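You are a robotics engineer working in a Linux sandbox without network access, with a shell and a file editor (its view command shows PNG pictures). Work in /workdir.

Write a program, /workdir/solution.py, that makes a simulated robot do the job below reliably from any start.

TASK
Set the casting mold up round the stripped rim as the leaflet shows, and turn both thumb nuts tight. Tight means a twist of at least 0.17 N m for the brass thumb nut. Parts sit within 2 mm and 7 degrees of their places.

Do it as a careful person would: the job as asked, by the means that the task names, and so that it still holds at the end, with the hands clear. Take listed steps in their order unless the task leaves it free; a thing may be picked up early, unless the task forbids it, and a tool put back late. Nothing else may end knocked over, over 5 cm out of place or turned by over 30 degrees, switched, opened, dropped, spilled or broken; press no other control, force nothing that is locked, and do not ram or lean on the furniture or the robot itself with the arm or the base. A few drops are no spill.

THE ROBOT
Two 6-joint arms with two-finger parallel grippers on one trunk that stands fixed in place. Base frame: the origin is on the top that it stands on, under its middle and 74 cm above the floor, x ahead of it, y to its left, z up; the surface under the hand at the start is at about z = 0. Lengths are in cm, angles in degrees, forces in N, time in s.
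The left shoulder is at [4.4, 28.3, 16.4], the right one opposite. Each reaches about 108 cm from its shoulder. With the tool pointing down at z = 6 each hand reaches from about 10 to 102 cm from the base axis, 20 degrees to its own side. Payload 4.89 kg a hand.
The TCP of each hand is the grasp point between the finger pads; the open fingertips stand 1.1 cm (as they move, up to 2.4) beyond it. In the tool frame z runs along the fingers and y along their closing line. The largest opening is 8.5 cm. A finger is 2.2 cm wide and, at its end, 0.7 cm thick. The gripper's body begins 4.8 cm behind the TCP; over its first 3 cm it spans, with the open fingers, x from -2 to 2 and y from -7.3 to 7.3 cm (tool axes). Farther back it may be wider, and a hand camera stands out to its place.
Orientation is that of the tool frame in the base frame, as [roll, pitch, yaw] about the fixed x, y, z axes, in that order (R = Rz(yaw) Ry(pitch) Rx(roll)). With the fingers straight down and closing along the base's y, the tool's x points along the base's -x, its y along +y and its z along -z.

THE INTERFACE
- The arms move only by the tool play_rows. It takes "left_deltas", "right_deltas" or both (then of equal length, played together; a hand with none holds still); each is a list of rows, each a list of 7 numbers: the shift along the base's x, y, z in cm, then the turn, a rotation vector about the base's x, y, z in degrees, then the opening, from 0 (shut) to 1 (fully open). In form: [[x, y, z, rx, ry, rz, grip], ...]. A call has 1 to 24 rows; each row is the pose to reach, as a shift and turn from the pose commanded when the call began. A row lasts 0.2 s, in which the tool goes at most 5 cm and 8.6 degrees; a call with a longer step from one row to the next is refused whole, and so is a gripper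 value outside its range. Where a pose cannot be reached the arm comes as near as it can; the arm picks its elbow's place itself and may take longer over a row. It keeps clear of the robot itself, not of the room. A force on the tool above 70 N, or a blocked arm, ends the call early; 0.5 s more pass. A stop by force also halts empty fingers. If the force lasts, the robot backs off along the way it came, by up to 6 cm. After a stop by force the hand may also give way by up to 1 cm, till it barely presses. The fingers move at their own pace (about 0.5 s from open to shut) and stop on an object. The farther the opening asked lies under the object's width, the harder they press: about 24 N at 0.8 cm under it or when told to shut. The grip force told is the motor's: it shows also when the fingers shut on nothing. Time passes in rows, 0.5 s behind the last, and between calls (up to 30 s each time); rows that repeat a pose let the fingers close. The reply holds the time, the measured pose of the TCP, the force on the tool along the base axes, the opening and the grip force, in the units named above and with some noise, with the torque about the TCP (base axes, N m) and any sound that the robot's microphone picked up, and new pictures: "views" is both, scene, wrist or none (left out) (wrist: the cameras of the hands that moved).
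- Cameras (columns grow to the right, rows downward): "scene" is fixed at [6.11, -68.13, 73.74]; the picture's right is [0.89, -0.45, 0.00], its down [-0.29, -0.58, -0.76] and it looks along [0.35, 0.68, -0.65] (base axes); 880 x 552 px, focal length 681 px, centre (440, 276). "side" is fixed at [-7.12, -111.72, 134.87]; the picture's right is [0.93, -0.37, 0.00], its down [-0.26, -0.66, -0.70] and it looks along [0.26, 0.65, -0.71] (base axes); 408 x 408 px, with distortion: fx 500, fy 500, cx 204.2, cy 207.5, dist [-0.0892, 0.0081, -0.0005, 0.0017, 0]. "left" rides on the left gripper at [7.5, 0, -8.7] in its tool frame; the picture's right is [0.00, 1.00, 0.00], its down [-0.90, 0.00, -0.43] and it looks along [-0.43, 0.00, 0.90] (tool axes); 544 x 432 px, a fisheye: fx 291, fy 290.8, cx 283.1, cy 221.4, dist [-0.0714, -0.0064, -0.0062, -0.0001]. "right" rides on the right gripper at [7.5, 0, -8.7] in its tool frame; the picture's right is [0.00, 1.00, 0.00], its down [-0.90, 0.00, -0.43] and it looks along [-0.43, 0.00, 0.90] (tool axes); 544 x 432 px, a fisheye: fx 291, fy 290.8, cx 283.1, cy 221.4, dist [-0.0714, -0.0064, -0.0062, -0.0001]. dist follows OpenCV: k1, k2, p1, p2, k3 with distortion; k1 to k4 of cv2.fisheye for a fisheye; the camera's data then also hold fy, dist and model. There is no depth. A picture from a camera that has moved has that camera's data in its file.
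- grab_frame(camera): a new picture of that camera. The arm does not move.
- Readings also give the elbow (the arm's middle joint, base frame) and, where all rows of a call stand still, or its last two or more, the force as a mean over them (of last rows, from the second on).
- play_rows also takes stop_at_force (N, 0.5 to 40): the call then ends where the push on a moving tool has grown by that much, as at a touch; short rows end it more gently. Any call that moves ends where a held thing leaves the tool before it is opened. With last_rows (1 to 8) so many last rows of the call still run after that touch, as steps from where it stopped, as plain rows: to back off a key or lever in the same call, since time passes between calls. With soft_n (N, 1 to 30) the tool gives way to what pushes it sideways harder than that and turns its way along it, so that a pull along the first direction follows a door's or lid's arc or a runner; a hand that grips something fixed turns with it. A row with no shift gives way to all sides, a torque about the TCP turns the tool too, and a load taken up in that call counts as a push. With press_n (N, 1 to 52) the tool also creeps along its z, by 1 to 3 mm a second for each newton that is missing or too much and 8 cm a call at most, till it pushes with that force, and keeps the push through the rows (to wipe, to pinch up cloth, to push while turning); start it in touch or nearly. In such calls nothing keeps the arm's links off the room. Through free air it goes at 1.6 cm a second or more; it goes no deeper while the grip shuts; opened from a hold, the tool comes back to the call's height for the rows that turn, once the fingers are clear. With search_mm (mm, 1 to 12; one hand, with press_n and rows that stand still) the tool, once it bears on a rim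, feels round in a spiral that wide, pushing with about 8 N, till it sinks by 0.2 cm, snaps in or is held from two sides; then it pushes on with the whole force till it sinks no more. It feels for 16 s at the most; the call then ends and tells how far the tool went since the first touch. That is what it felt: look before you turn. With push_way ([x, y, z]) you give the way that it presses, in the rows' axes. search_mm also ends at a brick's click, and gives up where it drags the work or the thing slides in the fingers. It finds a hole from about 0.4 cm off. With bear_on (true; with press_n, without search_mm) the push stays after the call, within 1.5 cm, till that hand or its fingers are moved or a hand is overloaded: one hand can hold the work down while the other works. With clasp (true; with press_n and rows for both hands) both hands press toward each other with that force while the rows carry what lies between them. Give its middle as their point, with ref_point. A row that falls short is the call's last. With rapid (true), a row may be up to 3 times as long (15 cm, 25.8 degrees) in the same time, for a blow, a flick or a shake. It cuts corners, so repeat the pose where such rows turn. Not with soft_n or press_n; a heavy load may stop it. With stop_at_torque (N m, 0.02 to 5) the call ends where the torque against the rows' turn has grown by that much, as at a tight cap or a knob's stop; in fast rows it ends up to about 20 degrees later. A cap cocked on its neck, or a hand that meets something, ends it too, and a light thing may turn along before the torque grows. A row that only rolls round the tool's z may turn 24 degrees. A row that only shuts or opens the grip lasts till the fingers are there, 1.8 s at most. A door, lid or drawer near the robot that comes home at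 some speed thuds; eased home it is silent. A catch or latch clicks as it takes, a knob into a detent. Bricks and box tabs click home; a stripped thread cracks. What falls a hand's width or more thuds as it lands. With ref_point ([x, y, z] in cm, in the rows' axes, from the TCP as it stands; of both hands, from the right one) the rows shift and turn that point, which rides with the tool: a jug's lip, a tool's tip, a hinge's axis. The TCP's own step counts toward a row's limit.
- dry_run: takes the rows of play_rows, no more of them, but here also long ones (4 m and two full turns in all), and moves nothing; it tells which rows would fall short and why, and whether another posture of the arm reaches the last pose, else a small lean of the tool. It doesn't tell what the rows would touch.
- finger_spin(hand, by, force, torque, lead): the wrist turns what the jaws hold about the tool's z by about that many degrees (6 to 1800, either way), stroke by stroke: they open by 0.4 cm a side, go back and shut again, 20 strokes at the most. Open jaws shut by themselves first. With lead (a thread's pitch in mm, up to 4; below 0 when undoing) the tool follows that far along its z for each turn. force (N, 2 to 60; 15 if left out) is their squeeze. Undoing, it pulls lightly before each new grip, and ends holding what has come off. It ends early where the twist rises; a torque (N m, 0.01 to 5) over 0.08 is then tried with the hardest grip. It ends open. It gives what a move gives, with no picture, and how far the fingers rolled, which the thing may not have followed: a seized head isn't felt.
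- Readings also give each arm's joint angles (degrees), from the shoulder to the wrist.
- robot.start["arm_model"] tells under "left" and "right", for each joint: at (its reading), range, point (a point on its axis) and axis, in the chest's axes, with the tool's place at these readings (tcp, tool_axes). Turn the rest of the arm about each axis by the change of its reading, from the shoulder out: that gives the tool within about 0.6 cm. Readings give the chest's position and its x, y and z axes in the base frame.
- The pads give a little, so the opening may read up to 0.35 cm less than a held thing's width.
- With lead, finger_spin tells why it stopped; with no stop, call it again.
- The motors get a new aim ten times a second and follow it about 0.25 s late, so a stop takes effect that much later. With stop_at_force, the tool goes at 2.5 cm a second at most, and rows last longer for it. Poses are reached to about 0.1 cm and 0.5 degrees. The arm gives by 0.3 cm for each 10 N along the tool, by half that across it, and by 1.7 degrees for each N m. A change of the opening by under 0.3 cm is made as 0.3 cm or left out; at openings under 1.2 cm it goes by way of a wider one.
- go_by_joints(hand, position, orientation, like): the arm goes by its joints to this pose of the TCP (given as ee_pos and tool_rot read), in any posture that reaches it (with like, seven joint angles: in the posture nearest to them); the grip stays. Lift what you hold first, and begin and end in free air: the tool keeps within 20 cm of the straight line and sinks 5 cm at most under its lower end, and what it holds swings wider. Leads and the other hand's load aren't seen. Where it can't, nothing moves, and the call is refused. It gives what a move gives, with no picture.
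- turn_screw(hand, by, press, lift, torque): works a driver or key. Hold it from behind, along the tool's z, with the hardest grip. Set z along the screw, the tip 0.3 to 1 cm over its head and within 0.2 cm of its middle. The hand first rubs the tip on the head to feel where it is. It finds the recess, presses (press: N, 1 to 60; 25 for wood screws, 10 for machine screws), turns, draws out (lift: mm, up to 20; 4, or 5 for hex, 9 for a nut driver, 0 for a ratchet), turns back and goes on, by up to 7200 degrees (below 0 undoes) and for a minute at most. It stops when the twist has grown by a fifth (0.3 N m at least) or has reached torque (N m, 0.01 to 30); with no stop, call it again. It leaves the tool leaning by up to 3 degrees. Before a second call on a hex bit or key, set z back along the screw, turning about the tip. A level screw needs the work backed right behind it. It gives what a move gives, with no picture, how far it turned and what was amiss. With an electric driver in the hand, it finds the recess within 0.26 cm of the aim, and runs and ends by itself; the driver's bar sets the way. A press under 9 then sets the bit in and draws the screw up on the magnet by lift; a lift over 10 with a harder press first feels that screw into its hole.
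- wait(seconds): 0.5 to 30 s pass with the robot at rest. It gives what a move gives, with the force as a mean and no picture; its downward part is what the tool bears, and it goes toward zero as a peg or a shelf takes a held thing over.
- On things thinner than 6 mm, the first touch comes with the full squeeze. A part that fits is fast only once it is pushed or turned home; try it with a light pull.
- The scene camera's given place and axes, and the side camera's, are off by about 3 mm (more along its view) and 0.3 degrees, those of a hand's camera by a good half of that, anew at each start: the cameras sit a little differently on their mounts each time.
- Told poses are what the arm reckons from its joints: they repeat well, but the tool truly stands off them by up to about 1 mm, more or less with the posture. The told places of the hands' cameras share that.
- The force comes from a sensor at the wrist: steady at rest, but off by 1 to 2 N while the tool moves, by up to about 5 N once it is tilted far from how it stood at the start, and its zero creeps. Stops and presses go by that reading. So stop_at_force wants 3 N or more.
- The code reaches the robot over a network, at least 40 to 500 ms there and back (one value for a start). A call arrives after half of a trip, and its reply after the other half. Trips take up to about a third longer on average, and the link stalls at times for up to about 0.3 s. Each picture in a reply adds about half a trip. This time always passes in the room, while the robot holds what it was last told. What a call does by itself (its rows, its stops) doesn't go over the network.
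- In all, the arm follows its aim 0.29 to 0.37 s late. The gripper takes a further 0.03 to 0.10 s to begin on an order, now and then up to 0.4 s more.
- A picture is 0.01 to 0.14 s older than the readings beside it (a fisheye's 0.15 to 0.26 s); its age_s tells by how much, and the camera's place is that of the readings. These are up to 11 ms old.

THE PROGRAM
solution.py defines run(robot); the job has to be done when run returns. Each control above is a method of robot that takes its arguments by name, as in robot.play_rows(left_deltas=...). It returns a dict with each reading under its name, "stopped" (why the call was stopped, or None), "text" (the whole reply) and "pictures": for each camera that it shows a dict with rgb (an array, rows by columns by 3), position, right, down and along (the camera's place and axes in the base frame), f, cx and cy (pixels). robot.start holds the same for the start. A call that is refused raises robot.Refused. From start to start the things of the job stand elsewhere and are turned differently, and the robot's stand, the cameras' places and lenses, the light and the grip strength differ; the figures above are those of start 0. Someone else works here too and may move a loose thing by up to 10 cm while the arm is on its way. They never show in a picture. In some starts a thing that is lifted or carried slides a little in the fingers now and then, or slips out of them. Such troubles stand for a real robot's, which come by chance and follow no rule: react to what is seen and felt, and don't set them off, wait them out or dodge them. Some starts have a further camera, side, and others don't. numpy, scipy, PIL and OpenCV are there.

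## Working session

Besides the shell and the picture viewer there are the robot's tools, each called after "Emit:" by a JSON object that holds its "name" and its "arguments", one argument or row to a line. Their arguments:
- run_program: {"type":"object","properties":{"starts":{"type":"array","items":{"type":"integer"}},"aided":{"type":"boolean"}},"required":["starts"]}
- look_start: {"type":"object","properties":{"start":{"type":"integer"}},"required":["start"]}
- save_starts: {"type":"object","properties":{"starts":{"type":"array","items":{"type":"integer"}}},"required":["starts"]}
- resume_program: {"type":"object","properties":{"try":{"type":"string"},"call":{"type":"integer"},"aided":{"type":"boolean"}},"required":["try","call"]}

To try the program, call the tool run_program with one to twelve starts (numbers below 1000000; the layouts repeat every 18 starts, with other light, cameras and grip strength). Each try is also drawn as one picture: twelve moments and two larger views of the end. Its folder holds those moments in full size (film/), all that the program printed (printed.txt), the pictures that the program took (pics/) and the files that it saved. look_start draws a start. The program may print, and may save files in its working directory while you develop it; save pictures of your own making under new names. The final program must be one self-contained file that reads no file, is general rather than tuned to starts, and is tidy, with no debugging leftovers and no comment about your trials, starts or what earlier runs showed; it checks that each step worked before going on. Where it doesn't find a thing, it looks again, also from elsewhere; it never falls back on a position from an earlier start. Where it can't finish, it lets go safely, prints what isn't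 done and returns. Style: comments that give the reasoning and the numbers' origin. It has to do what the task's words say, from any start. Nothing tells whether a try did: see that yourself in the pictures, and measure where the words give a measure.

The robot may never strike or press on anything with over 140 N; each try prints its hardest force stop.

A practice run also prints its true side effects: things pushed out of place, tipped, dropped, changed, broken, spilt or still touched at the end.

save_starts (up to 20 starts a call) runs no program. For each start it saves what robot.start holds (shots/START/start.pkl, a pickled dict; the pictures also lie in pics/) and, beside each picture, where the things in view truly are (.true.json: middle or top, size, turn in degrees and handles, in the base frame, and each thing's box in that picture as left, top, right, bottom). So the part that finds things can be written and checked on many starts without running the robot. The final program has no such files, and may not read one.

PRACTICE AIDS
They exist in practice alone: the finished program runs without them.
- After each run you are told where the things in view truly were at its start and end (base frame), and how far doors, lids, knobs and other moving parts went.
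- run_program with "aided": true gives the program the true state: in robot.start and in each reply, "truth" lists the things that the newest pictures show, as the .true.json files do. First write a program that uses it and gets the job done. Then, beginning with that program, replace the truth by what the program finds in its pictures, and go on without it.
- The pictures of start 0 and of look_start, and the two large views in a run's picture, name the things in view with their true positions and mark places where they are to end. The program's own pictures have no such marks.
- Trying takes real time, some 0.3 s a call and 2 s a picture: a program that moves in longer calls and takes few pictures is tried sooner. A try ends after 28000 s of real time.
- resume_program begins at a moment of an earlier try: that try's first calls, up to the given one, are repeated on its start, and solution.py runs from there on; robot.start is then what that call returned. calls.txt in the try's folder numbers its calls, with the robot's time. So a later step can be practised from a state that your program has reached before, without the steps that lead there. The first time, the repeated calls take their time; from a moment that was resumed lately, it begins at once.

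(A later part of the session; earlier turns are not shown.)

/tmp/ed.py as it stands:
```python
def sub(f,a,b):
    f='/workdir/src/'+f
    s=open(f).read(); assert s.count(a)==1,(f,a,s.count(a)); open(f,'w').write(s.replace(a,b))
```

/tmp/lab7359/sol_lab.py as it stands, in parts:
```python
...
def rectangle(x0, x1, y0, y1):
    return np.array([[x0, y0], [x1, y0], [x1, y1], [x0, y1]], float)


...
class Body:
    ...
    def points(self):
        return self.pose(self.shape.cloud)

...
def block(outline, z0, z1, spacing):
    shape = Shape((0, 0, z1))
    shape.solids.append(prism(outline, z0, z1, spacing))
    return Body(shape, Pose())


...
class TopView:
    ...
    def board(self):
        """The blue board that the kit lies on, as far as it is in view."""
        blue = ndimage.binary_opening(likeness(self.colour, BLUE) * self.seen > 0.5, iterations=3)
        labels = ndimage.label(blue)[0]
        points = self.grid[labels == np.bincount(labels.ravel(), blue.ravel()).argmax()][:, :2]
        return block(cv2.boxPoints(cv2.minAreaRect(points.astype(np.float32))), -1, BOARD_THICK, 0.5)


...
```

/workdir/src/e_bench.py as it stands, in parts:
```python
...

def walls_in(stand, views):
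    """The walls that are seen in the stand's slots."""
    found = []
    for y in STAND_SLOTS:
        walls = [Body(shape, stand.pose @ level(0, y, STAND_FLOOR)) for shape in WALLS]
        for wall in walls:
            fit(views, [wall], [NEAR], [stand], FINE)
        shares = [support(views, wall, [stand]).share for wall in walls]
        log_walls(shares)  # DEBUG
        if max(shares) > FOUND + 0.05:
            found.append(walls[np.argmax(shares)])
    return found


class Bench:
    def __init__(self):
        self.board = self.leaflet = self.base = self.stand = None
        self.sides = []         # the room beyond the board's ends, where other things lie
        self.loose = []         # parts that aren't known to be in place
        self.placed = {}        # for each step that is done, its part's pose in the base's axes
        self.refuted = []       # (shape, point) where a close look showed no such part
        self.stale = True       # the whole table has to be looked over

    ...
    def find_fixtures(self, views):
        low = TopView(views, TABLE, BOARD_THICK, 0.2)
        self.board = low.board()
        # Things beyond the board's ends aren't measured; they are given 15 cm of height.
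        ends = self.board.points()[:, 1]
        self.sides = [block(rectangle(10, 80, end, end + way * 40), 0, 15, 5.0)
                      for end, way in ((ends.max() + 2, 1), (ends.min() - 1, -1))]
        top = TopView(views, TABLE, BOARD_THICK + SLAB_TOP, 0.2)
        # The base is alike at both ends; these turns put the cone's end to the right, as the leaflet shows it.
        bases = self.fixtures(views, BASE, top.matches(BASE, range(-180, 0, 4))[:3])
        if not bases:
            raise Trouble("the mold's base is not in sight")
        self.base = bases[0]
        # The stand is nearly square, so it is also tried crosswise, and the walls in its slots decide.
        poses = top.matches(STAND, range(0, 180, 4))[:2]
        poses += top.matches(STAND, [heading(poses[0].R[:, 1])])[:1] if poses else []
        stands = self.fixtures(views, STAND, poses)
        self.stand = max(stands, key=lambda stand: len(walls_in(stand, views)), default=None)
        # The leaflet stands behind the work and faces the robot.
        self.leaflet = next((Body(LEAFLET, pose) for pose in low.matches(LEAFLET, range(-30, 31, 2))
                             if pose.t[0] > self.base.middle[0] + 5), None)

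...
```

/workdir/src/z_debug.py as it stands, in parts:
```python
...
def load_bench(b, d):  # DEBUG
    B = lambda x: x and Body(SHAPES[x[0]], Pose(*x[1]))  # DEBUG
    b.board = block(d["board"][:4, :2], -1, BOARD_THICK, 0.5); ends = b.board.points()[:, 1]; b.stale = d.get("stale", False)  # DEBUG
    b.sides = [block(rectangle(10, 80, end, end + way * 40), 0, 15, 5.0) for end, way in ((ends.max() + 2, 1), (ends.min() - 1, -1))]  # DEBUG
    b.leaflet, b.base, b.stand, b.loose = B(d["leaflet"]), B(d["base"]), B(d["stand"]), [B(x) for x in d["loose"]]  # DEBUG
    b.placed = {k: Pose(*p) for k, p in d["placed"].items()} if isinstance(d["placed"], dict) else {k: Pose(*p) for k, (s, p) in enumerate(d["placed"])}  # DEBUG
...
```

```bash
cd /workdir; sed -n 250,480p src/h_job.py
```

```text
        hand.opening = opening
        hand.move(*self.route(approach), settle=1)
        # A touch just short of the goal is the board's edge or the like under a fingertip; the hold is still good.
        may_lack = 0.45 if part.shape in ROUND else 0.2
        if hand.feel((hold.tool, 0.3)) and np.linalg.norm(hand.pose.t - hold.tool.t) > may_lack:
            hand.move(approach)
            raise Trouble("a finger met something on the way down")
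        # 0.8 under the width gives the full grip, and on nothing the fingers don't swing down into the table.
        hand.set_opening(max(hold.width - 0.9, 0))
        log("  grip", hand.name, show(hand.pose), "width", hold.width, hand.width, hand.read("contact_force"), "up", hold.up)  # DEBUG
        # The pads square the part up and centre it between them; the rest of the hand's error stays.
        error = hand.pose.inv() @ hold.tool
        held = Pose(error.t * (1, 0, 1), turn(turn_vector(error.R) * Y)) @ hold.tool.inv() @ hold.part.pose
        # No part weighs 3 N, so one that takes 8 N to lift is caught in something.
        lifted = hand.aim.shifted(unit(approach.t - hold.tool.t))
        if abs(hand.width - hold.width) > 0.25 or (hand.feel((lifted, 0.4), force=8) and self.gripping(hold)):
            hand.set_opening(opening)
            hand.move(approach)
            raise Trouble("the fingers didn't get it")
        self.failed.pop()
        self.bench.loose.remove(part)
        self.load, self.hold = Body(part.shape, held), hold
        self.check_load()

    def gripping(self, hold):
        return abs(self.hand.width - hold.width) < 0.3

    def check_load(self):
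        if not self.gripping(self.hold):
            raise Trouble("it slipped out of the fingers")

    def let_go(self):
        """Open a little, note where the part is, and draw the fingers up clear of it."""
        hand = self.hand
        part = Body(self.load.shape, hand.pose @ self.load.pose)
        hand.set_opening(opening_for(self.hold.width, 0.6))
        self.load = None
        self.bench.loose.append(part)
        hand.move(self.approach(self.hold._replace(tool=hand.aim, part=part)).shifted(Z))

    def free_spots(self):
        """Places on the board, those in the open and near the hand first, 4 cm apart."""
        bench, hand = self.bench, self.hand
        spots = at_height(np.mgrid[TABLE[0]:TABLE[1], TABLE[2]:TABLE[3]].reshape(2, -1).T, 0)
        reach = np.linalg.norm(spots[:, :2] - hand.pivot, axis=1)
        spots = spots[(bench.board.shape.solids[0].distance(spots, 10) < -3.5) & (reach > 32) & (reach < 65)]
        merits = np.minimum(bench.gaps(spots), 8) - 0.04 * np.linalg.norm(spots - hand.aim.t, axis=1)
        chosen = []
        for spot in spots[np.argsort(-merits)]:
            if len(chosen) < 14 and all(apart(spot, other) >= 4 for other in chosen):
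                chosen.append(spot)
        return chosen

    def put_down(self, up):
        """Put the held part on a free spot of the board, with its direction up pointing up,
        and if possible turned so that the hand can take it on from there."""
        hand, load, bench = self.hand, self.load, self.bench
        R = hand.aim.R @ load.pose.R
        opening = opening_for(self.hold.width)
        turns = [turn(yaw * Z) @ swing(R @ up, Z) @ R for yaw in sorted(range(-150, 181, 30), key=abs)]
        rank = [tuple(other) for other in KINDS[load.shape].ups].index(tuple(up))
        for picky, spot, R in itertools.product((True, False), self.free_spots(), turns):
            part = resting(load.shape, R, spot, BOARD_THICK)
            goal = part.pose @ load.pose.inv()
            over = goal.shifted(1.5 * Z)
            if (abs(hand.roll(goal)) > 160 or clearance([part], bench.things(bench.board), 1.0, 2.0) < 1.0
                    or self.room(goal.shifted(0.6 * Z), 0.8, opening, bench.board) < 0.8
                    or not hand.reaches(goal.shifted(5 * Z), goal)):
                continue
            if picky and not self.first_in_reach(next(itertools.islice(ways_on(part), rank, None))[:8], None):
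                continue
            log("  put down", show(part.pose), "tool", show(goal), "picky", picky)  # DEBUG
            hand.move(*self.route(over))
            self.check_load()
            # Slowly at the end: it may hang lower than it was taken, and a fingertip may touch first.
            hand.feel((goal.shifted(0.8 * Z), 0.2), (goal.shifted(-0.3 * Z), 0.06), force=3)
            log("  touched at %.2f" % (hand.pose.t[2] - goal.t[2]), hand.width, hand.read("contact_force"))  # DEBUG
            return self.let_go()
        raise Trouble("there is no room to put it down")

    # --- Building ------------------------------------------------------------------------

    def tool_at(self, step, yaw):
        """The tool's pose with the held part in its seat, turned by yaw."""
        return self.bench.seat(step).pose @ level(0, 0, 0, yaw) @ self.load.pose.inv()

    def choose_yaw(self, step):
        """How to turn the part in its seat so that the fingers have room, and hide least of the base."""
        hand, shape, options = self.hand, self.load.shape, []
        for yaw in ANY if shape in ROUND else (0,) if shape is PLATE else (0, 180):
            pose = self.tool_at(step, yaw).shifted(Z * (KINDS[shape].rest + 0.15))
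            gap = min(self.room(pose, 0.5, opening, stretch=4.0) for opening in (hand.width, opening_for(hand.width)))
            drawback = (0.005 * apart(pose(CAMERA_AT), self.bench.base.middle) + 10 * (abs(hand.roll(pose)) > 160)
                        + abs(hand.roll(pose) - hand.roll(hand.aim)) / 4000)
            options.append((drawback - gap, yaw))
        return min(options)[1]

    def line_up(self, step, yaw):
        """Hold the part 1.2 cm over where it would first touch. One picture then shows both the base and how the
        part sits in the fingers, in which it may have slid down. Returns the tool's pose at the seat."""
        hand, shape = self.hand, self.load.shape
        for _ in range(3):
            hover = self.tool_at(step, yaw).shifted(Z * (KINDS[shape].entry + 1.2))
            view = hand.look(*self.route(hover))
            self.check_load()
            parts = [Body(shape, hand.pose @ self.load.pose.shifted(slid * Z)) for slid in (0, 0.35, 0.7, 1.05)]
            # The pads leave it no play across them; it can only shift and swing between them.
            for part in parts:
                fit([view], [part], [np.array([0.06, 0.04, 0.15, 0.2, 1.2, 0.3])], (), FINE, hand.pose.R)
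            supports = [support([view], part) for part in parts]
            best = np.argmax([found.margin + 2 * (k == 0) for k, found in enumerate(supports)])
            before = self.load.middle  # DEBUG
            if supports[best].share > 0.4:
                self.load.pose = hand.pose.inv() @ parts[best].pose
            log("  in hand", view.number, (self.load.middle - before).round(2), "tilt %.1f" % (hand.pose @ self.load.pose).tilt, ["%d/%d" % found for found in supports])  # DEBUG
            self.bench.measure([view], [Body(shape, hand.pose @ self.load.pose), *self.bench.loose])
            goal = self.tool_at(step, yaw)
            if apart(goal.t, hover.t) < 0.3:
                return goal
        raise Trouble("it could not be lined up")

    def insert(self, step):
        """Lower the held part into its seat and let go. Its play is about 0.05 cm, no more than the arm's
        scatter, so where it catches on the way in, the hand feels round for the hole."""
        hand, kind = self.hand, KINDS[self.load.shape]
        yaw = self.choose_yaw(step)
        for _ in range(2):
            goal = self.line_up(step, yaw)
            legs = [(kind.entry + 0.3, 0.2), (kind.entry - 0.35, 0.1), (kind.rest + 0.4, 0.3), (kind.rest - 0.3, 0.1)]
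            hand.feel(*((goal.shifted(z * Z), pace) for z, pace in (legs if kind.entry - kind.rest > 1 else legs[::3])))
            short = lambda: hand.pose.t[2] - goal.t[2] - kind.rest
            log("  down", (goal.R.T @ (hand.pose.t - goal.t)).round(2), "short %.2f" % short(), show(hand.pose))  # DEBUG
            caught = short() < 0.2 or (self.gripping(self.hold) and hand.search())
            log("  search", (goal.R.T @ (hand.pose.t - goal.t)).round(2), "short %.2f" % short(), caught, hand.width) if "search" in LOG["last"] else 0  # DEBUG
            # Whether it really sits is seen afterwards.
            if caught or short() < max(0.35, (kind.entry - kind.rest) / 2) or not self.gripping(self.hold):
                return self.let_go()
            hand.move(hand.aim.at_height(goal.t[2] + kind.entry + 1.2))
        raise Trouble("it doesn't go into its place")

    def tighten(self, step, nut):
        """Run a nut down its stud, six turns, and on until the wrist feels the twist."""
        hand, kind = self.hand, KINDS[NUT]
        seat = self.bench.seat(step).pose.t
        lowest = Pose(seat + Z * (kind.tip + fingertip(kind.width)), pointing(hand.bearing(seat)))
        grasp = lowest.shifted(Z * (nut.pose.t[2] - seat[2]))

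        def turn_to(torque, degrees, **options):
            twist = hand.spin(by=degrees, lead=PITCH, torque=torque, **options)
            # The hand wanders by 0.1 cm a call and would drag the mold along, so it is set back over the stud.
            hand.move(lowest.at_height(max(hand.aim.t[2], lowest.t[2])))
            return twist >= SNUG

        hand.opening = opening_for(kind.width)
        hand.move(*self.route(grasp.shifted(2.5 * Z)), settle=1)
        if hand.feel((grasp, 0.3)):
            raise Trouble("a finger met something on the way down")
        # A call makes about three turns. Pads that slip evenly tell nothing, so the nut is then tried once more.
        for _ in range(4):
            self.twisted[step] = turn_to(SNUG, 1080) and (turn_to(TIGHT, 450, force=60) or turn_to(SNUG, 60))
            if self.twisted[step]:
                break
        hand.move(hand.aim.shifted(3 * Z))

    def advance(self, step):
        """Look at the step's part, and either find the step done or make the next move with it."""
        part = self.inspect(step, self.candidate(step))
        height, twisted = self.bench.over_seat(step, part), self.twisted.get(step)
        log("  part", show(part.pose), "over seat %.2f" % height)  # DEBUG
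        if height < 0.3 and (part.shape is not NUT or twisted):
            self.bench.accept(step, part)
        # A nut that was turned and hasn't gone down has missed its thread, and is put on afresh.
        # One that was felt to go tight must not be pulled at, whatever the pictures say.
        elif part.shape is NUT and (height < (0.9 if twisted is None else 0.3)
                                    or (twisted and apart(part.middle, self.bench.seat(step).middle) < 0.5)):
            self.tighten(step, part)
        elif choice := self.choose_hold(part):
            self.twisted.pop(step, None)
            self.pick(part, *choice)
            if self.hold.up is None:
                self.insert(step)
            else:
                self.put_down(self.hold.up)
        else:
            self.nudge(part)

    # --- The whole -------------------------------------------------------------------------

    def free_hand(self):
        """After trouble: put down what is still held, or note where it fell from, and get the hand up."""
        hand = self.hand
        if self.load and self.gripping(self.hold):
            part = Body(self.load.shape, hand.pose @ self.load.pose)
            ups = KINDS[part.shape].ups
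            self.put_down(ups[0] if self.hold.up is None else min(ups, key=lambda up: angle(part.pose.R @ up, Z)))
        elif self.load:
            self.bench.loose.append(Body(self.load.shape, hand.pose @ self.load.pose))
            self.load = None
        hand.move(hand.aim.at_height(max(hand.aim.t[2], 16)))

    def run(self):
        names = [KINDS[shape].name for shape, _ in STEPS]
        to_do = lambda: [step for step in range(len(STEPS)) if step not in self.bench.placed]
        tries, troubled = collections.Counter(), False
        log_start(self)  # DEBUG
        while to_do() and tries[step := to_do()[0]] < TRIES:
            tries[step] += 1
            try:
                log_step(self, step, names[step])  # DEBUG
                if troubled:
                    self.free_hand()
                self.idle.swing_to(PARKED)
                troubled = False
                self.advance(step)
            except Trouble as trouble:
                print(f"{names[step]}: {trouble}")
                troubled = True
        try:
            self.free_hand()
            log_end(self)  # DEBUG
            for hand in (self.hand, self.idle):
                hand.swing_to(0)
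        except Trouble as trouble:
            print(f"leaving the work: {trouble}")
        print("Not done: " + ", ".join(names[step] for step in to_do()) if to_do()
              else "The mold is set up and both nuts are tight.")


def run(robot):
    Job(robot).run()
```

```bash
cd /workdir; cat dev/lab.py dev/ed.py dev/l51.py dev/l53.py dev/sum.sh; cat dev/l45.py; ls runs; ls runs/026_start53 | head -30; df -h /workdir | tail -1
```

```text
import sys, pickle, glob, types, os
os.environ["OMP_NUM_THREADS"]=os.environ["OPENBLAS_NUM_THREADS"]="1"
sys.path.insert(0,'/workdir/dev')
from PIL import Image
_src=''.join(open(f).read() for f in sorted(glob.glob('/workdir/src/[a-y]_*.py')))+open('/workdir/src/z_debug.py').read()
os.makedirs("/tmp/lab%d"%os.getpid(),exist_ok=True); open("/tmp/lab%d/sol_lab.py"%os.getpid(),"w").write(_src); sys.path.insert(0,"/tmp/lab%d"%os.getpid())
from sol_lab import *
import sol_lab as S
def lv(run,n):
    d=pickle.load(open('/workdir/runs/%s/v%03d.pkl'%(run,n),'rb'))
    t,R=d['told']
    pic=dict(rgb=d['rgb'],position=t,right=R[:,0],down=R[:,1],along=R[:,2],f=d['focal'][0],fy=d['focal'][1],cx=d['centre'][0],cy=d['centre'][1],dist=d['bend'][:4][::-1])
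    v=View(pic,Pose(*d['mount']),[gripper(Pose(t,R),o,False) for o,t,R in d['grippers']][0]); v.truth=d['truth']; v.hand=d['hand']; v.number=n; v.raw=d
    return v
def grid(ims, cols, f='/tmp/m.png'):
    h=max(i.shape[0] for i in ims); w=max(i.shape[1] for i in ims)
    rows=(len(ims)+cols-1)//cols
    o=np.zeros((rows*h,cols*w,3),np.uint8)
    for k,i in enumerate(ims):
        if i.ndim==2: i=np.dstack([i]*3)
        o[k//cols*h:k//cols*h+i.shape[0],k%cols*w:k%cols*w+i.shape[1]]=i
    Image.fromarray(o).save(f)
def shot(v,P,half,out=360,bodies=(),others=(),gamma=0.7):
    q=v.project(np.array(P,float)); k=2*half/out
    M=np.array([[k,0,q[0]-half],[0,k,q[1]-half]])
    im=cv2.warpAffine(v.image,M,(out,out),flags=cv2.INTER_CUBIC|cv2.WARP_INVERSE_MAP)
    im=np.ascontiguousarray((255*(np.clip(im,0,255)/255)**gamma).astype(np.uint8))
    for b in bodies:
        p,px,n=v.edges(b,[o for o in (*bodies,*others) if o is not b])
        if len(p)<1: continue
        off,st=v.nearest_edge(px,n,1.5)
        for a,o,s in zip(px,off,st):
            cv2.circle(im,tuple(((a-q+half)/k).round().astype(int).tolist()),1,(0,255,0) if abs(o)<0.8 and s>2.5 else (255,0,255),-1)
    cv2.putText(im,str(getattr(v,'number','')),(3,14),0,0.5,(255,255,255),1)
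    return im

NAMES = {'green pattern plate': 'PLATE', 'stripped master rim': 'RIM', 'red pouring cone': 'CONE', 'yellow register dome': 'DOME', 'long mold wall': 'LONG_WALL',
        'short mold wall': 'SHORT_WALL', 'black clamp frame': 'FRAME', 'brass thumb nut': 'NUT', 'mold base': 'BASE', 'slotted wall stand': 'STAND'}
def survey(start, run='006'):
    vs=[]; truth=[]
    for k in range(3):
        for h in ('left','right'):
            d=pickle.load(open('/workdir/runs/%s_start%d/s%d_%s.pkl'%(run,start,k,h),'rb'))
            r=d['reading'] if 'reading' in d else d
            g=[gripper(Pose(r[n+'_ee_pos'],Rotation.from_euler('xyz',r[n+'_tool_rot'],degrees=True).as_matrix()),r[n+'_width'],False) for n in (h,)][0]
            vs.append(View(d,Pose(),g)); vs[-1].hand=h
            for t in d['truth']:
                if not any(t['name']==u['name'] and np.linalg.norm(np.array(t['centre'])-u['centre'])<0.5 for u in truth): truth.append(t)
    return vs,truth
def sub(f,a,b):
    f='/workdir/src/'+f
    s=open(f).read(); assert s.count(a)==1,(f,a,s.count(a)); open(f,'w').write(s.replace(a,b))
from lab import *
import time
def case(R,state,ns,shape,top=8,pick=None):
    b=Bench(); d=pickle.load(open('../runs/%s/state_%03d.pkl'%(R,state),'rb')); load_bench(b,d); vs=[lv(R,n) for n in ns]
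    if d['load']: part=Body(shape,Pose(*d['hands'][d['hand']][1])@Pose(*d['load'][1]))
    else: part=min((p for p in b.loose if p.shape is shape),key=pick or (lambda p:apart(p.middle,b.base.middle))); b.loose.remove(part)
    CONFIG['keep']=1; CONFIG['quiet']=1; GUESSES.clear(); t0=time.time()
    f=b.find(shape,vs,around(part.middle,12+shape.size[0]/2),[([part],FREE)])
    print(R,ns,'hint',part.middle.round(1),'->',f and (f.middle.round(1),round(f.pose.tilt)),'%.0fs'%(time.time()-t0),[(t['centre']) for t in vs[0].truth or [] if NAMES.get(t['name'])==shape_name(shape)])
    for g in sorted(GUESSES,key=lambda g:-g[0])[:top]: print('   merit %.2f share %.2f col %.2f bad %d flat %d'%g[:5],g[5].middle.round(1),round(g[5].pose.tilt))
    return b,vs,f
if __name__=='__main__':
    b,vs,f=case('026_start53',89,(90,91,92),LONG_WALL,10)
    w=Body(LONG_WALL,Pose((29.3,22.6,2.25),turn(-96*Z)@turn(90*X))@Pose(-LONG_WALL.middle)); fit(vs,[w],[FREE],b.things())
    print(w.middle,w.pose.tilt,support(vs,w,b.things()),colour_share(vs,w,b.things()))
    for v in vs:
        p=w.pose(w.shape.skin[0]); s=v.sees(p,(w,)); c=colours(v.sample(v.project(p[None]))[0])[s]; print(np.percentile(c,(10,50,90),axis=0).round(2).tolist())
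    v=lv('026_start53',108); print('table',colours(v.sample(v.project(np.array([[[12.8,24,0],[12,25,0]]])))))
from l51 import *
R='026_start46'
b,vs,f=case(R,63,(64,65,66),SHORT_WALL,5)
b,vs,f=case(R,63,(67,68,69),SHORT_WALL,5)
b,vs,f=case(R,63,(75,76,77),SHORT_WALL,5)
w=f
b,vs,f=case(R,63,(78,79,80),SHORT_WALL,5)
ims=[shot(lv(R,n),(38,-6.5,5),75,400,[w] if n>70 else (),b.things()) for n in (64,65,66,75,76,78)]
grid(ims,3)
print(show(w.pose),[ (shape_name(t.shape),round(clearance([w],[t],2),2)) for t in b.things() if clearance([w],[t],2)<2])
#!/bin/bash
# compact log of a run: troubles, searches, put-downs, poor fits
for d in /workdir/runs/$1_start*; do echo "--- $(basename $d)"; python3 - $d <<'P'
import sys,re
out=[]
for l in open(sys.argv[1]+('/log.txt' if __import__('os').path.exists(sys.argv[1]+'/log.txt') else '/printed.txt')):
    l=l.rstrip()
    if l.startswith('=='): out.append('\n'+' '.join(l.split()[1:3])[:9]+'@'+l.split('view ')[1].split()[0]+':')
    elif l.startswith('  find'):
        m=re.search(r"guesses (\d+) \['([^']*)'",l); out.append(' F%s[%s]'%(m.group(1),m.group(2)) if m else l)
    elif l.startswith('  base'):
        if float(l.split()[-1])<0.55: out.append(' BASE'+l.split()[-1])
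    elif l.startswith('  part'):
        if 'inf' not in l: out.append(' over'+l.split()[-1])
        else: out.append(' at(%s)'%' '.join('%.1f'%float(x) for x in l.split('(')[1].split()[:3]))
    elif l.startswith('  grip'): out.append(' %s w%s'%(l.split()[1][0].upper(),l.split('width ')[1].split()[1])+('' if l.endswith('None') else ' up'+l.split('up ')[1].replace(' ','')))
    elif l.startswith('  in hand'): out.append(' hand'+re.sub(r' +',' ',l[l.index('['):l.index(']')+1]))
    elif l.startswith('  down'): out.append(' short'+l.split('short ')[1].split()[0])
    elif l.startswith('  search'): out.append(' SEARCH'+re.sub(r' +',' ',l[8:]))
    elif l.startswith('  spin'): out.append(' spin'+l.split()[1]+('T' if 'torque' in l else ''))
    elif l.startswith('  put down'): out.append(' put(%s)'%' '.join(l.split('(')[1].split()[:2]))
    elif l.startswith('  touched'): out.append(' touch'+l.split()[2])
    elif l.startswith('bench'): out.append(' SURVEY')
    elif l.startswith('   '): pass
    elif l.startswith('mount'): out.append(' mount'+l.split()[-1])
    else: out.append(' <<%s>>'%l.strip()[:110])
txt=''.join(out).split('\n'); res=[]
for t in txt:
    if res and t.split('@')[0]==res[-1].split('@')[0] and '<<' not in res[-1]: res[-1]+=' |'+t.split(':',1)[1]
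    else: res.append(t)
print('\n'.join(r for r in res if r and (len(sys.argv)>2 or True)))
P
done
# planner stress test: flat parts leaning on the mold, any part lying near it
from lab import *
import time
start=pickle.load(open('../shots/5/start.pkl','rb'))
class Mock:
    Refused=KeyError
    def __init__(s): s.start=dict(start); s.n=0; s.width=0
    def dry_run(s,**k): s.n+=1; return {'text':'ok'}
    def play_rows(s,**k):
        name='left' if 'left_deltas' in k else 'right'; rows=k[name+'_deltas']; h=s.job.hand
        r=rows[-1]; p=Pose(h.aim.t+r[:3],turn(r[3:6])@h.aim.R)
        w=r[6]*FULL_OPEN; w=max(w,s.width) if s.width else w
        return {name+'_ee_pos':p.t,name+'_tool_rot':Rotation.from_matrix(p.R).as_euler('xyz',degrees=True),name+'_width':w,'stopped':None,'text':'','clock':0}
CONFIG['quiet']=1; S.log=lambda *a:0; S.log_call=lambda *a:0
def states(run):
    out={}
    for f in sorted(glob.glob('/workdir/runs/%s/state_*.pkl'%run)):
        d=pickle.load(open(f,'rb'))
        if d['base']: out.setdefault(len(d['placed']),d)
    return out
def gap(part,things): return clearance([part],things,0.3)
def leaning(shape,things,rng,base):
    for _ in range(200):
        # an edge on the board, the part upright on it, then let it fall about that edge
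        R0=turn(rng.uniform(0,360)*Z)@[turn(90*X),turn(-90*X),turn(90*Y),turn(-90*Y)][rng.choice(4,p=[.35,.35,.15,.15])]
        if shape in WALLS: R0=turn(rng.uniform(0,360)*Z)@[np.eye(3),turn(90*Y)][rng.choice(2,p=[.7,.3])]
        at=base.middle*(1,1,0)+np.array([rng.uniform(-11,11),rng.uniform(-14,14),0])
        part=resting(shape,R0,at,BOARD_THICK+0.02)
        if gap(part,things)<0.015: continue
        n=R0[:,1 if shape in WALLS else 2]*rng.choice((-1,1)); axis=np.cross(Z,n); pts=part.points(); low=pts[pts[:,2]<pts[:,2].min()+.01]; pivot=low[np.argmax(low@n)]
        for a in range(2,88,2):
            p=Body(shape,part.pose.turned(turn(a*axis),pivot))
            if gap(p,things)<0.0:
                if a>15: return Body(shape,part.pose.turned(turn((a-1)*axis),pivot))
                break
def lying(shape,things,rng,b):
    for _ in range(200):
        ups=KINDS[shape].ups; up=ups[rng.integers(len(ups))]
        if shape in WALLS: up=Y
        if shape in (PLATE,FRAME): up=Z*rng.choice((-1,1))
        R=turn(rng.uniform(0,360)*Z)@swing(up,Z); at=b.base.middle*(1,1,0)+np.array([rng.uniform(-11,8),rng.uniform(-13,13),0])
        part=resting(shape,R,at,max(b.floors(at))+0.02)
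        if len(b.floors(at))==1 and gap(part,things)>0.0 and clearance([part],b.things(b.board),1.5,50)<1.5: return part
if __name__=='__main__':
  mode=sys.argv[1]; rng=np.random.default_rng(1); sts=states('019_start0')
  for step in map(int,sys.argv[2].split(',')):
    res=[]
    for k in range(int(sys.argv[3])):
        rob=Mock(); job=rob.job=Job(rob); b=job.bench; load_bench(b,sts[step]); shape=STEPS[step][0]
        b.loose.remove(next(p for p in b.loose if p.shape is shape))
        job.hand.aim=Pose((32,0,16),pointing(0)); job.hand.opening=FULL_OPEN; job.change_hands=lambda:0
        part=leaning(shape,b.things(),rng,b.base) if mode=='lean' else lying(shape,b.things(),rng,b)
        if not part: continue
        b.loose.append(part); first=part; chain=''
        for _ in range(5):
            try:
                choice=job.choose_hold(part)
                if not choice:
                    t0=time.time(); ps=list(itertools.islice(job.pushes(part),1))
                    if not ps: raise Trouble('123456789stuck')
                    a,e=ps[0]; print('   nudge',part.middle.round(1),show(part.pose),'from',a.t.round(1),'heading %.0f length %.0f'%(heading(e.t-a.t),np.linalg.norm(e.t-a.t)),'t %.1f'%(time.time()-t0)); chain+='N'; break
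                hold,opening=choice
                if hold.up is None: chain+='B'; break
                chain+=str([tuple(u) for u in KINDS[shape].ups].index(tuple(hold.up)))
                rob.width=hold.width; job.pick(part,hold,opening); job.put_down(hold.up); rob.width=0; part=b.loose[-1]; part.pose=part.pose.shifted(0.3*Z)
            except Trouble as e: chain+='!'+str(e)[9:14]; break
        res.append(chain)
        if chain[-1] not in 'BN': print('   fail',chain,first.middle.round(1),show(first.pose),flush=True)
    print(step,KINDS[shape].name,mode,collections.Counter(res).most_common(),flush=True)
002_start8
003_start0
004_start0
005_start0
006_start0
006_start1
006_start10
006_start11
006_start2
006_start3
006_start4
006_start5
006_start6
006_start7
006_start8
006_start9
007_start0
008_start0
009_start0
010_start0
011_start0
012_start0
013_start0
014_start0
015_start0
015_start3
015_start5
015_start6
016_start0
016_start1
016_start2
016_start4
017_start0
017_start15
017_start5
017_start6
018_start0
018_start15
018_start5
018_start6
019_start0
019_start12
019_start15
019_start6
020_start1
020_start2
020_start4
020_start7
021_start26
021_start27
021_start28
021_start29
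022_start31
022_start32
022_start34
022_start35
022_start37
022_start38
022_start39
022_start40
022_start41
022_start42
022_start44
022_start45
023_start45
023_start46
023_start49
023_start50
024_start0
024_start12
024_start26
024_start29
024_start31
024_start32
024_start34
024_start35
024_start37
024_start46
024_start49
024_start50
025_start46
026_start45
026_start46
026_start52
026_start53
calls.txt
film
film.png
log.txt
pics
printed.txt
solution.py
state_000.pkl
state_015.pkl
state_021.pkl
state_028.pkl
state_031.pkl
state_035.pkl
state_038.pkl
state_042.pkl
state_045.pkl
state_049.pkl
state_052.pkl
state_055.pkl
state_062.pkl
state_065.pkl
state_069.pkl
state_072.pkl
state_076.pkl
state_079.pkl
state_083.pkl
state_086.pkl
state_089.pkl
state_103.pkl
state_106.pkl
/dev/vda        252G  6.0G   76G   8% /
```

```bash
cd /workdir; cp -r src dev/src_bak_0435; cd dev; cat > e1.py <<'E'
from ed import sub
sub('e_bench.py','''def walls_in(stand, views):''','''def surroundings(board):
    """What isn't measured: things lie beyond the board's ends, and the room's wall stands behind its 54 cm."""
    (near, right, _), (_, left, _) = board.points().min(0), board.points().max(0)
    return [block(rectangle(10, 80, left + 2, left + 42), 0, 15, 5.0),
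            block(rectangle(10, 80, right - 1, right - 41), 0, 15, 5.0),
            block(rectangle(near + 54, near + 90, -100, 100), 0, 100, 20.0)]


def walls_in(stand, views):''')
sub('e_bench.py','''        # Things beyond the board's ends aren't measured; they are given 15 cm of height.
        ends = self.board.points()[:, 1]
        self.sides = [block(rectangle(10, 80, end, end + way * 40), 0, 15, 5.0)
                      for end, way in ((ends.max() + 2, 1), (ends.min() - 1, -1))]
''','''        self.sides = surroundings(self.board)
''')
sub('e_bench.py',"# the room beyond the board's ends, where other things lie","# the room round the board")
sub('z_debug.py','''ends = b.board.points()[:, 1]; b.stale''','''b.stale''')
sub('z_debug.py','''[block(rectangle(10, 80, end, end + way * 40), 0, 15, 5.0) for end, way in ((ends.max() + 2, 1), (ends.min() - 1, -1))]''','surroundings(b.board)')
E
python3 e1.py; cat l52.py; cd ..; grep -h "^bench" runs/02[1-6]*/log.txt | sed 's/.*board x//' | sort | uniq -c; grep -n "can't reach\|out of reach" runs/026_start53/log.txt runs/026_start46/log.txt runs/026_start45/log.txt | head -20
```

```text
from l45 import *
rob=Mock(); job=rob.job=Job(rob); b=job.bench; load_bench(b,pickle.load(open('../runs/026_start45/state_089.pkl','rb')))
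print('leaflet',show(b.leaflet.pose),'board',b.board.points().min(0),b.board.points().max(0))
for t,e in (((51.83,20.19,16.51),(-174.9,-45.5,171.4)),((51.46,20.17,17.15),(-174.6,-46.7,171.1)),((49.61,19.8,17.42),(-179.8,-48.6,178.4))):
    p=Pose(t,Rotation.from_euler('xyz',e,degrees=True).as_matrix()); w=job.hand.wrist(p); P=w.points()
    print(p(WRIST_AT).round(1),P.min(0).round(1),P.max(0).round(1),'leaflet gap %.1f'%clearance([w],[b.leaflet],10),'%.1f'%clearance([gripper(p,2)],[b.leaflet],10))
vs=[lv('026_start45',n) for n in range(1,13)]
ims=[]
for v in (vs[0],vs[4],vs[9]):
    im=np.ascontiguousarray(v.image.astype(np.uint8))
    for x in (70,75,80,85):
        P=np.array([[x,y,0] for y in np.arange(-60,60,2.)]); q=v.project(P)
        for a in q[v.within(q)]: cv2.circle(im,tuple(a.round().astype(int).tolist()),1,(255,0,0) if x%10 else (0,160,0),-1)
    ims.append(im)
grid(ims,3)
      2  17.4
      5  17.6
      5  17.8
runs/026_start46/log.txt:115:short wall: the right hand: can't reach
runs/026_start46/log.txt:117:short wall: the right hand: can't reach
runs/026_start46/log.txt:119:short wall: the right hand: can't reach
runs/026_start46/log.txt:121:short wall: the right hand: can't reach
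runs/026_start46/log.txt:123:short wall: the right hand: can't reach
runs/026_start46/log.txt:125:short wall: the right hand: can't reach
runs/026_start46/log.txt:127:short wall: the right hand: can't reach
```

```bash
cd /workdir; bash dev/sum.sh 026 | cut -c1-420 | sed -n 1,200p | grep -v "^[0-9]* [a-z ]*@[0-9]*: F[0-9]*\[[^]]*\] at([^)]*) [LR] w[0-9.]* hand\[[^]]*\] short[-0-9.]* | F[0-9]*\[[^]]*\] over0\.[0-9]*$" | head -90
```

```text
--- 026_start45
0 plate@0: mount0.82 SURVEY F2[1.42/0.82 t0] at(43.0 11.7 0.6) L w5.92 <<INJECTED DROP at (38.28 -9.00 12.25 | -179.9 0.2 89.9)>> <<plate: dropped on purpose>>
0 plate@15: F46[1.13/0.69free t72] F23[1.13/0.67free t72] at(39.0 -1.0 5.1) L w5.96 up[0.0.1.] put(45.00 8.00) touch-0.03 | F2[1.46/0.85 t0] at(45.0 7.8 0.5) L w5.92 hand[-0.05 0.04 -0.02] short3.89 SEARCH [-0.03 -0.03 0.07] short -0.07 True 5.92 | F2[1.36/0.77 t0] over0.10
5 short@56: F3[1.19/0.84 t0] at(28.6 17.5 1.0) L w5.69 hand[-0.01 -0.03 0.05] short3.25 SEARCH [-0.02 -0.02 -0.69] short -0.01 True 5.69 | F2[1.26/0.74 t1] over0.01
7 long@70: F3[1.33/0.85 t0] at(35.4 17.5 1.0) L w0.49 <<INJECTED DROP at (41.64 -8.98 15.51 | -179.7 -0.3 90.2)>> <<long wall: dropped on purpose>>
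7 long@73: F11[1.51/0.91 t90] F2[1.40/0.80 t90] at(45.6 4.8 0.9) L w4.39 up[0.1.0.] put(47.20 7.95) touch0.03 | F2[1.41/0.81 t90] at(47.2 7.9 0.9) L w4.39 up[1.0.0.] put(45.80 20.05) touch0.01 | F3[1.22/0.80 t0] at(32.0 17.5 1.0) L w0.49 hand[-0.05 0.03 -0.03] short-0.03 | F2[1.36/0.84 t1] over0.03
8 long@89: F2[1.45/0.87 t90] at(46.0 20.0 5.4) <<long wall: the left hand: stopped in row 15 (left hand): the arm was blocked (hand on something outside); the >>
8 long@92: <<long wall: the left hand: stopped in row 3 (left hand): the arm was blocked (hand on something outside); the c>>
8 long@92: F2[1.44/0.87 t90] at(45.9 20.0 5.4) <<long wall: the left hand: stopped in row 10 (left hand): the arm was blocked (hand on something outside); the >>
8 long@95: F2[1.46/0.89 t90] at(46.0 20.0 5.4) L w0.49 up[0.0.1.] put(45.00 20.00) touch-0.07 | F2[1.53/0.92 t0] at(45.1 20.0 0.6) L w0.49 hand[-0.04 0.04 0.02] short0.00 | F2[1.32/0.81 t0] over0.01
9 frame@105: F2[1.31/0.80 t0] at(42.8 -32.0 0.6) L w8.21 <<frame: the left hand: stopped in row 11 (left hand): the held thing left the tool; the commanded pose is now t>>
9 frame@108: F39[1.02/0.56 t180] F25[1.05/0.59 t180] at(38.3 -13.4 7.0) L w8.21 hand[-0. 0.06 -0.02] short1.96 SEARCH [ 0.06 0.26 -1.91] short 1.91 False 8.21 hand[ 0.02 0.02 -0.07] short2.03 SEARCH [-0.54 -0. 0.04] short -0.04 True 8.21 | F2[1.24/0.76 t0] over0.03
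10 nut@119: F2[1.35/0.88 t0] at(26.4 -3.9 0.6) L w2.45 hand[ 0.01 -0.05 0.03] short-0.12 | F2[1.27/0.79 t2] over0.63 spin1050.0 spin1050.0 spin61.0T spin450.0 spin20.0T | F2[1.32/0.85 t2] over0.05
11 nut@129: F2[1.37/0.87 t0] at(26.5 -33.1 0.7) L w2.48 hand[0.02 0.04 0.04] short-0.02 | F2[1.37/0.85 t2] over0.57 spin1050.0 spin1050.0 spin79.0T spin450.0 spin0.0T | F2[1.27/0.80 t3] over0.00 <<The mold is set up and both nuts are tight.>>
--- 026_start46
0 plate@0: mount0.80 SURVEY F2[1.44/0.85 t0] at(46.7 24.1 0.6) L w5.9 hand[-0.02 0.01 -0.05] short4.03 SEARCH [ 0.1 0.1 -0.02] short 0.02 True 5.9 | F2[1.34/0.74 t0] over0.11
2 dome@26: F2[1.40/0.87 t0] at(24.1 3.1 0.6) L w0.5 <<dome: the fingers didn't get it>>
2 dome@29: F4[1.34/0.80 t0] F2[1.35/0.80 t0] at(22.5 -5.9 0.6) L w1.37 hand[-0.04 0.04 0.08] short0.46 SEARCH [-0.03 0.03 0.15] short -0.15 True 1.37 | F2[1.50/0.91 t0] over0.06
6 short@60: F3[1.31/0.89 t0] at(25.2 22.6 1.0) L w5.69 <<INJECTED DROP at (38.30 -9.21 15.28 | 179.9 -0.3 90.1)>> <<short wall: dropped on purpose>>
6 short@63: F5[none: 0.96 0.45 col 0.75 bad 0 flat 1] F25[1.13/0.60 t0] over0.31 <<short wall: the hand can't get at it>>
6 short@69: mount0.80 F15[1.34/0.86free t75] F25[none: 1.29 0.81 col 0.92 bad 2 flat 0] F22[none: 0.85 0.42 col 0.60 bad 0 flat 1] <<short wall: it is not where it was seen>>
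6 short@83: SURVEY <<short wall: it is nowhere in sight>>
6 short@90: SURVEY <<short wall: it is nowhere in sight>>
6 short@97: SURVEY F24[none: 0.79 0.22 col 0.95 bad 0 flat 1] F26[none: 0.78 0.39 col 0.80 bad 2 flat 0] <<short wall: it is not where it was seen>>
6 short@110: <<short wall: the right hand: can't reach>>
6 short@110: <<short wall: the right hand: can't reach>>
6 short@110: <<short wall: the right hand: can't reach>>
6 short@110: <<short wall: the right hand: can't reach>>
6 short@110: <<short wall: the right hand: can't reach>>
6 short@110: <<short wall: the right hand: can't reach>>
6 short@110: <<short wall: the right hand: can't reach>>
6 short@110: SURVEY <<short wall: it is nowhere in sight>> <<Not done: short wall, long wall, long wall, frame, nut, nut>>
--- 026_start52
0 plate@0: mount0.78 SURVEY F2[1.46/0.86 t0] at(44.3 14.5 0.5) L w5.92 hand[-0.05 0.04 0.06] short-0.14 | F2[1.36/0.76 t1] over0.13
2 dome@26: F2[1.51/0.92 t0] at(16.4 2.4 -0.0) L w1.4 <<INJECTED DROP at (36.52 -0.82 11.87 | -179.9 0.3 120.3)>> <<dome: dropped on purpose>>
2 dome@29: F7[1.27/0.76 t0] F2[1.35/0.86 t0] at(31.0 0.1 0.6) L w1.4 hand[-0.02 0.01 0.03] short0.03 | F2[1.49/0.87 t1] over0.05
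6 short@60: F3[1.34/0.84 t0] at(25.2 22.6 0.9) L w5.68 hand[-0.08 0. 0.06] short3.17 SEARCH [-0.11 0.01 -0.62] short -0.08 True 5.68 | F2[1.31/0.79 t1] over0.02
7 long@67: F3[1.42/0.82 t0] at(35.4 22.6 1.0) L w0.48 hand[-0.11 0.04 0.55] short3.27 SEARCH [ 0. -0.04 0.51] short -0.51 True 0.52 | F2[1.43/0.94 t1] over0.06
8 long@74: F3[1.40/0.84 t0] at(32.0 22.5 1.0) L w0.48 <<INJECTED DROP at (34.91 -3.93 13.42 | 179.8 -0.4 90.2)>> <<long wall: dropped on purpose>>
8 long@77: F24[none: 1.03 0.55 col 0.70 bad 1 flat 1] F35[1.25/0.86free t9] F26[1.32/0.85free t9] at(33.7 7.4 1.4) L w0.52 hand[-0.06 0.05 0.14] short1.27 SEARCH [0. 0.03 0.12] short -0.12 False 0.52 | F2[1.40/0.87 t1] over0.01
9 frame@90: F2[1.20/0.81 t0] at(42.8 -27.0 0.5) <<frame: a finger met something on the way down>>
9 frame@93: F2[1.27/0.91 t0] at(42.8 -27.0 0.6) L w8.2 hand[-0.07 0.04 -0.03] short0.48 SEARCH [0.05 0.02 0.02] short -0.02 True 8.2 | F2[1.17/0.71 t1] over0.02
10 nut@100: F2[1.36/0.91 t0] at(30.4 7.3 0.6) L w2.48 hand[ 0. -0.01 -0.07] short0.03 | F2[1.38/0.85 t1] over0.64 spin1050.0 spin1050.0 spin81.0T spin450.0 spin60.0 spin1.0T spin450.0 spin0.0T | F2[1.32/0.85 t3] over0.12
11 nut@110: F2[1.23/0.81 t0] at(40.7 -16.3 0.6) L w2.48 <<INJECTED DROP at (38.25 -10.72 13.33 | 180.0 0.3 91.6)>> <<nut: dropped on purpose>>
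11 nut@113: F7[1.22/0.79 t0] F2[1.31/0.85 t0] at(39.7 -16.4 0.6) L w2.48 hand[-0. 0.02 -0.01] short0.01 | F2[1.35/0.86 t2] over0.58 spin1050.0 spin1050.0 spin62.0T spin450.0 spin16.0T | F2[1.28/0.85 t3] over0.00 <<The mold is set up and both nuts are tight.>>
--- 026_start53
0 plate@0: mount0.87 SURVEY F2[1.41/0.81 t0] at(44.3 14.4 0.6) L w5.92 <<INJECTED DROP at (39.49 -0.54 12.15 | -179.9 -0.2 89.5)>> <<plate: dropped on purpose>>
0 plate@15: F6[1.48/0.87 t0] F2[1.39/0.78 t0] at(43.2 11.1 0.5) L w5.04 <<plate: the fingers didn't get it>>
0 plate@21: F4[1.36/0.77 t0] F2[1.37/0.77 t0] at(45.4 19.0 0.5) L w5.92 hand[ 0.01 0.03 -0.02] short-0.01 | F2[1.39/0.80 t0] over0.07
3 rim@45: F2[1.48/0.92 t0] at(29.1 0.6 0.7) L w3.4 hand[-0.05 -0.04 -0.05] short0.53 SEARCH [-0.28 0.1 -0.06] short 0.06 True 3.4 | F2[1.44/0.93 t1] over0.12
4 cone@52: F2[1.44/0.83 t0] at(21.4 -22.0 0.7) L w2.33 <<INJECTED DROP at (38.23 -7.04 12.79 | 179.6 0.2 -90.1)>> <<cone: dropped on purpose>>
4 cone@55: F10[1.41/0.80 t0] F5[1.40/0.80 t0] at(33.5 -11.3 1.9) L w2.33 hand[ 0.02 0.01 -0.04] short0.11 | F2[1.43/0.90 t1] over0.09
8 long@86: F3[1.04/0.79 t0] at(32.1 22.4 1.0) L w0.48 <<long wall: the left hand: stopped in row 6 (left hand): the held thing left the tool; the commanded pose is no>>
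8 long@89: F25[1.00/0.53free t89] mount0.81 F21[1.02/0.53 t90] F25[0.89/0.55free t74] at(12.8 22.0 -0.2) <<long wall: the hand can't get at it>>
8 long@103: F29[0.87/0.53free t74] at(12.8 22.0 -0.2) <<long wall: the hand can't get at it>>
8 long@106: F30[0.98/0.54 t90] at(12.8 22.0 0.1) R w3.52 up[1.0.0.] <<long wall: the fingers didn't get it>>
8 long@109: F29[0.96/0.53 t90] at(12.8 22.0 0.1) R w3.52 up[1.0.0.] <<long wall: the fingers didn't get it>>
8 long@112: F19[0.87/0.56free t88] at(12.8 22.0 -0.2) <<long wall: the hand can't get at it>>
8 long@115: F11[0.82/0.51free t90] at(12.8 22.0 -0.1) <<long wall: the hand can't get at it>>
8 long@118: F8[0.82/0.51free t90] at(12.8 22.0 -0.1) <<long wall: the hand can't get at it>>
8 long@121: F15[0.93/0.52 t90] at(12.8 22.0 -0.1) R w3.52 up[0.1.0.] <<long wall: the fingers didn't get it>>
8 long@124: F28[none: 0.94 0.52 col 0.84 bad 2 flat 0] F22[0.88/0.56free t89] at(12.9 22.0 -0.4) <<long wall: the hand can't get at it>>
8 long@130: F23[1.07/0.63 t90] at(12.8 21.9 0.3) R w3.52 up[1.0.0.] <<long wall: the fingers didn't get it>>
8 long@133: F16[0.96/0.54 t90] at(12.8 22.0 -0.1) <<long wall: the hand can't get at it>>
8 long@136: F20[0.99/0.57 t90] at(12.8 22.0 -0.1) <<long wall: the hand can't get at it>>
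8 long@139: F16[1.00/0.58 t90] at(12.8 22.0 -0.1) R w3.55 up[0.1.0.] <<long wall: the fingers didn't get it>> <<Not done: long wall, frame, nut, nut>>
```

```bash
cd /workdir/dev; python3 l52.py; grep -n "blocked" ../runs/026_start45/trace.txt | cut -c1-330; grep -n "out of reach" ../runs/026_start46/trace.txt | cut -c1-400 | head -5
```

```text
leaflet (51.40 -9.00 0.60 | 0.0 0.0 0.0) board [ 17.79999924 -44.79999542  -1.        ] [56.79999161 26.79998779  0.6       ]
[69.2 19.7 33.4] [54.5 13.8 26.3] [76.8 39.5 47.6] leaflet gap 2.8 3.3
[69.1 19.7 33.7] [54.7 13.8 26.6] [76.8 39.4 48. ] leaflet gap 2.8 3.5
[67.8 19.4 33.4] [53.5 13.4 26.4] [75.5 39.2 48. ] leaflet gap 2.4 3.2
196:195 496.7 left play_rows {'left_deltas': 17} (51.83 20.19 16.51 | -174.9 -45.5 171.4) 1.51 [-1.6  0.2  1. ] ['the left wrist leant on something, up to 39 N', 'hardest press of base, trunk or arm so far: 34 N', 'stops so far: 1', 'stopped in row 15 (left hand): the arm was blocked (hand on something outside); the commanded po
198:197 498.7 left play_rows {'left_deltas': 14, 'views': 'wrist'} (51.46 20.17 17.15 | -174.6 -46.7 171.1) 8.48 [-1.7  0.5  1.3] ['the left wrist leant on something, up to 79 N', 'hardest press of base, trunk or arm so far: 72 N', 'stops so far: 2', 'stopped in row 3 (left hand): the arm was blocked (hand on something outside);
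203:202 511.7 left play_rows {'left_deltas': 11} (49.61 19.80 17.42 | -179.8 -48.6 178.4) 1.48 [-1.4  0.1  1.1] ['the left wrist leant on something, up to 25 N', 'hardest press of base, trunk or arm so far: 72 N', 'stops so far: 3', 'stopped in row 10 (left hand): the arm was blocked (hand on something outside); the commanded po
187:187 658.2 right play_rows {'right_deltas': 4} (43.91 36.07 23.51 | -179.4 0.2 -67.6) 8.53 [-0.2  0.   0.2] ['right hand out of reach, approached as far as the arm can: row 3 (row 3: joint 3 at its end (1 is at the shoulder); short by 2.3 cm and 0.0 degrees)']
189:189 660.6 right play_rows {'right_deltas': 2} (43.77 35.81 24.30 | -179.2 0.4 -67.6) 8.53 [0.3 0.6 0.1] ['right hand out of reach, approached as far as the arm can: row 1 (row 1: joint 3 at its end (1 is at the shoulder); short by 1.9 cm and 0.0 degrees)']
191:191 663.1 right play_rows {'right_deltas': 2} (43.75 35.78 24.86 | -179.0 0.5 -67.6) 8.53 [-0.1  0.   0.1] ['right hand out of reach, approached as far as the arm can: row 1 (row 1: joint 3 at its end (1 is at the shoulder); short by 1.8 cm and 0.0 degrees)']
193:193 665.5 right play_rows {'right_deltas': 1} (43.64 35.57 25.78 | -178.7 0.8 -67.6) 8.53 [-0.2  0.  -0.1] ['right hand out of reach, approached as far as the arm can: row 1 (row 1: joint 3 at its end (1 is at the shoulder); short by 3.2 cm and 0.0 degrees)']
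195:195 668.0 right play_rows {'right_deltas': 1} (43.55 35.40 26.85 | -178.4 1.1 -67.6) 8.53 [-0.1 -0.5  0.2] ['right hand out of reach, approached as far as the arm can: row 1 (row 1: joint 3 at its end (1 is at the shoulder); short by 2.3 cm and 0.0 degrees)']
```

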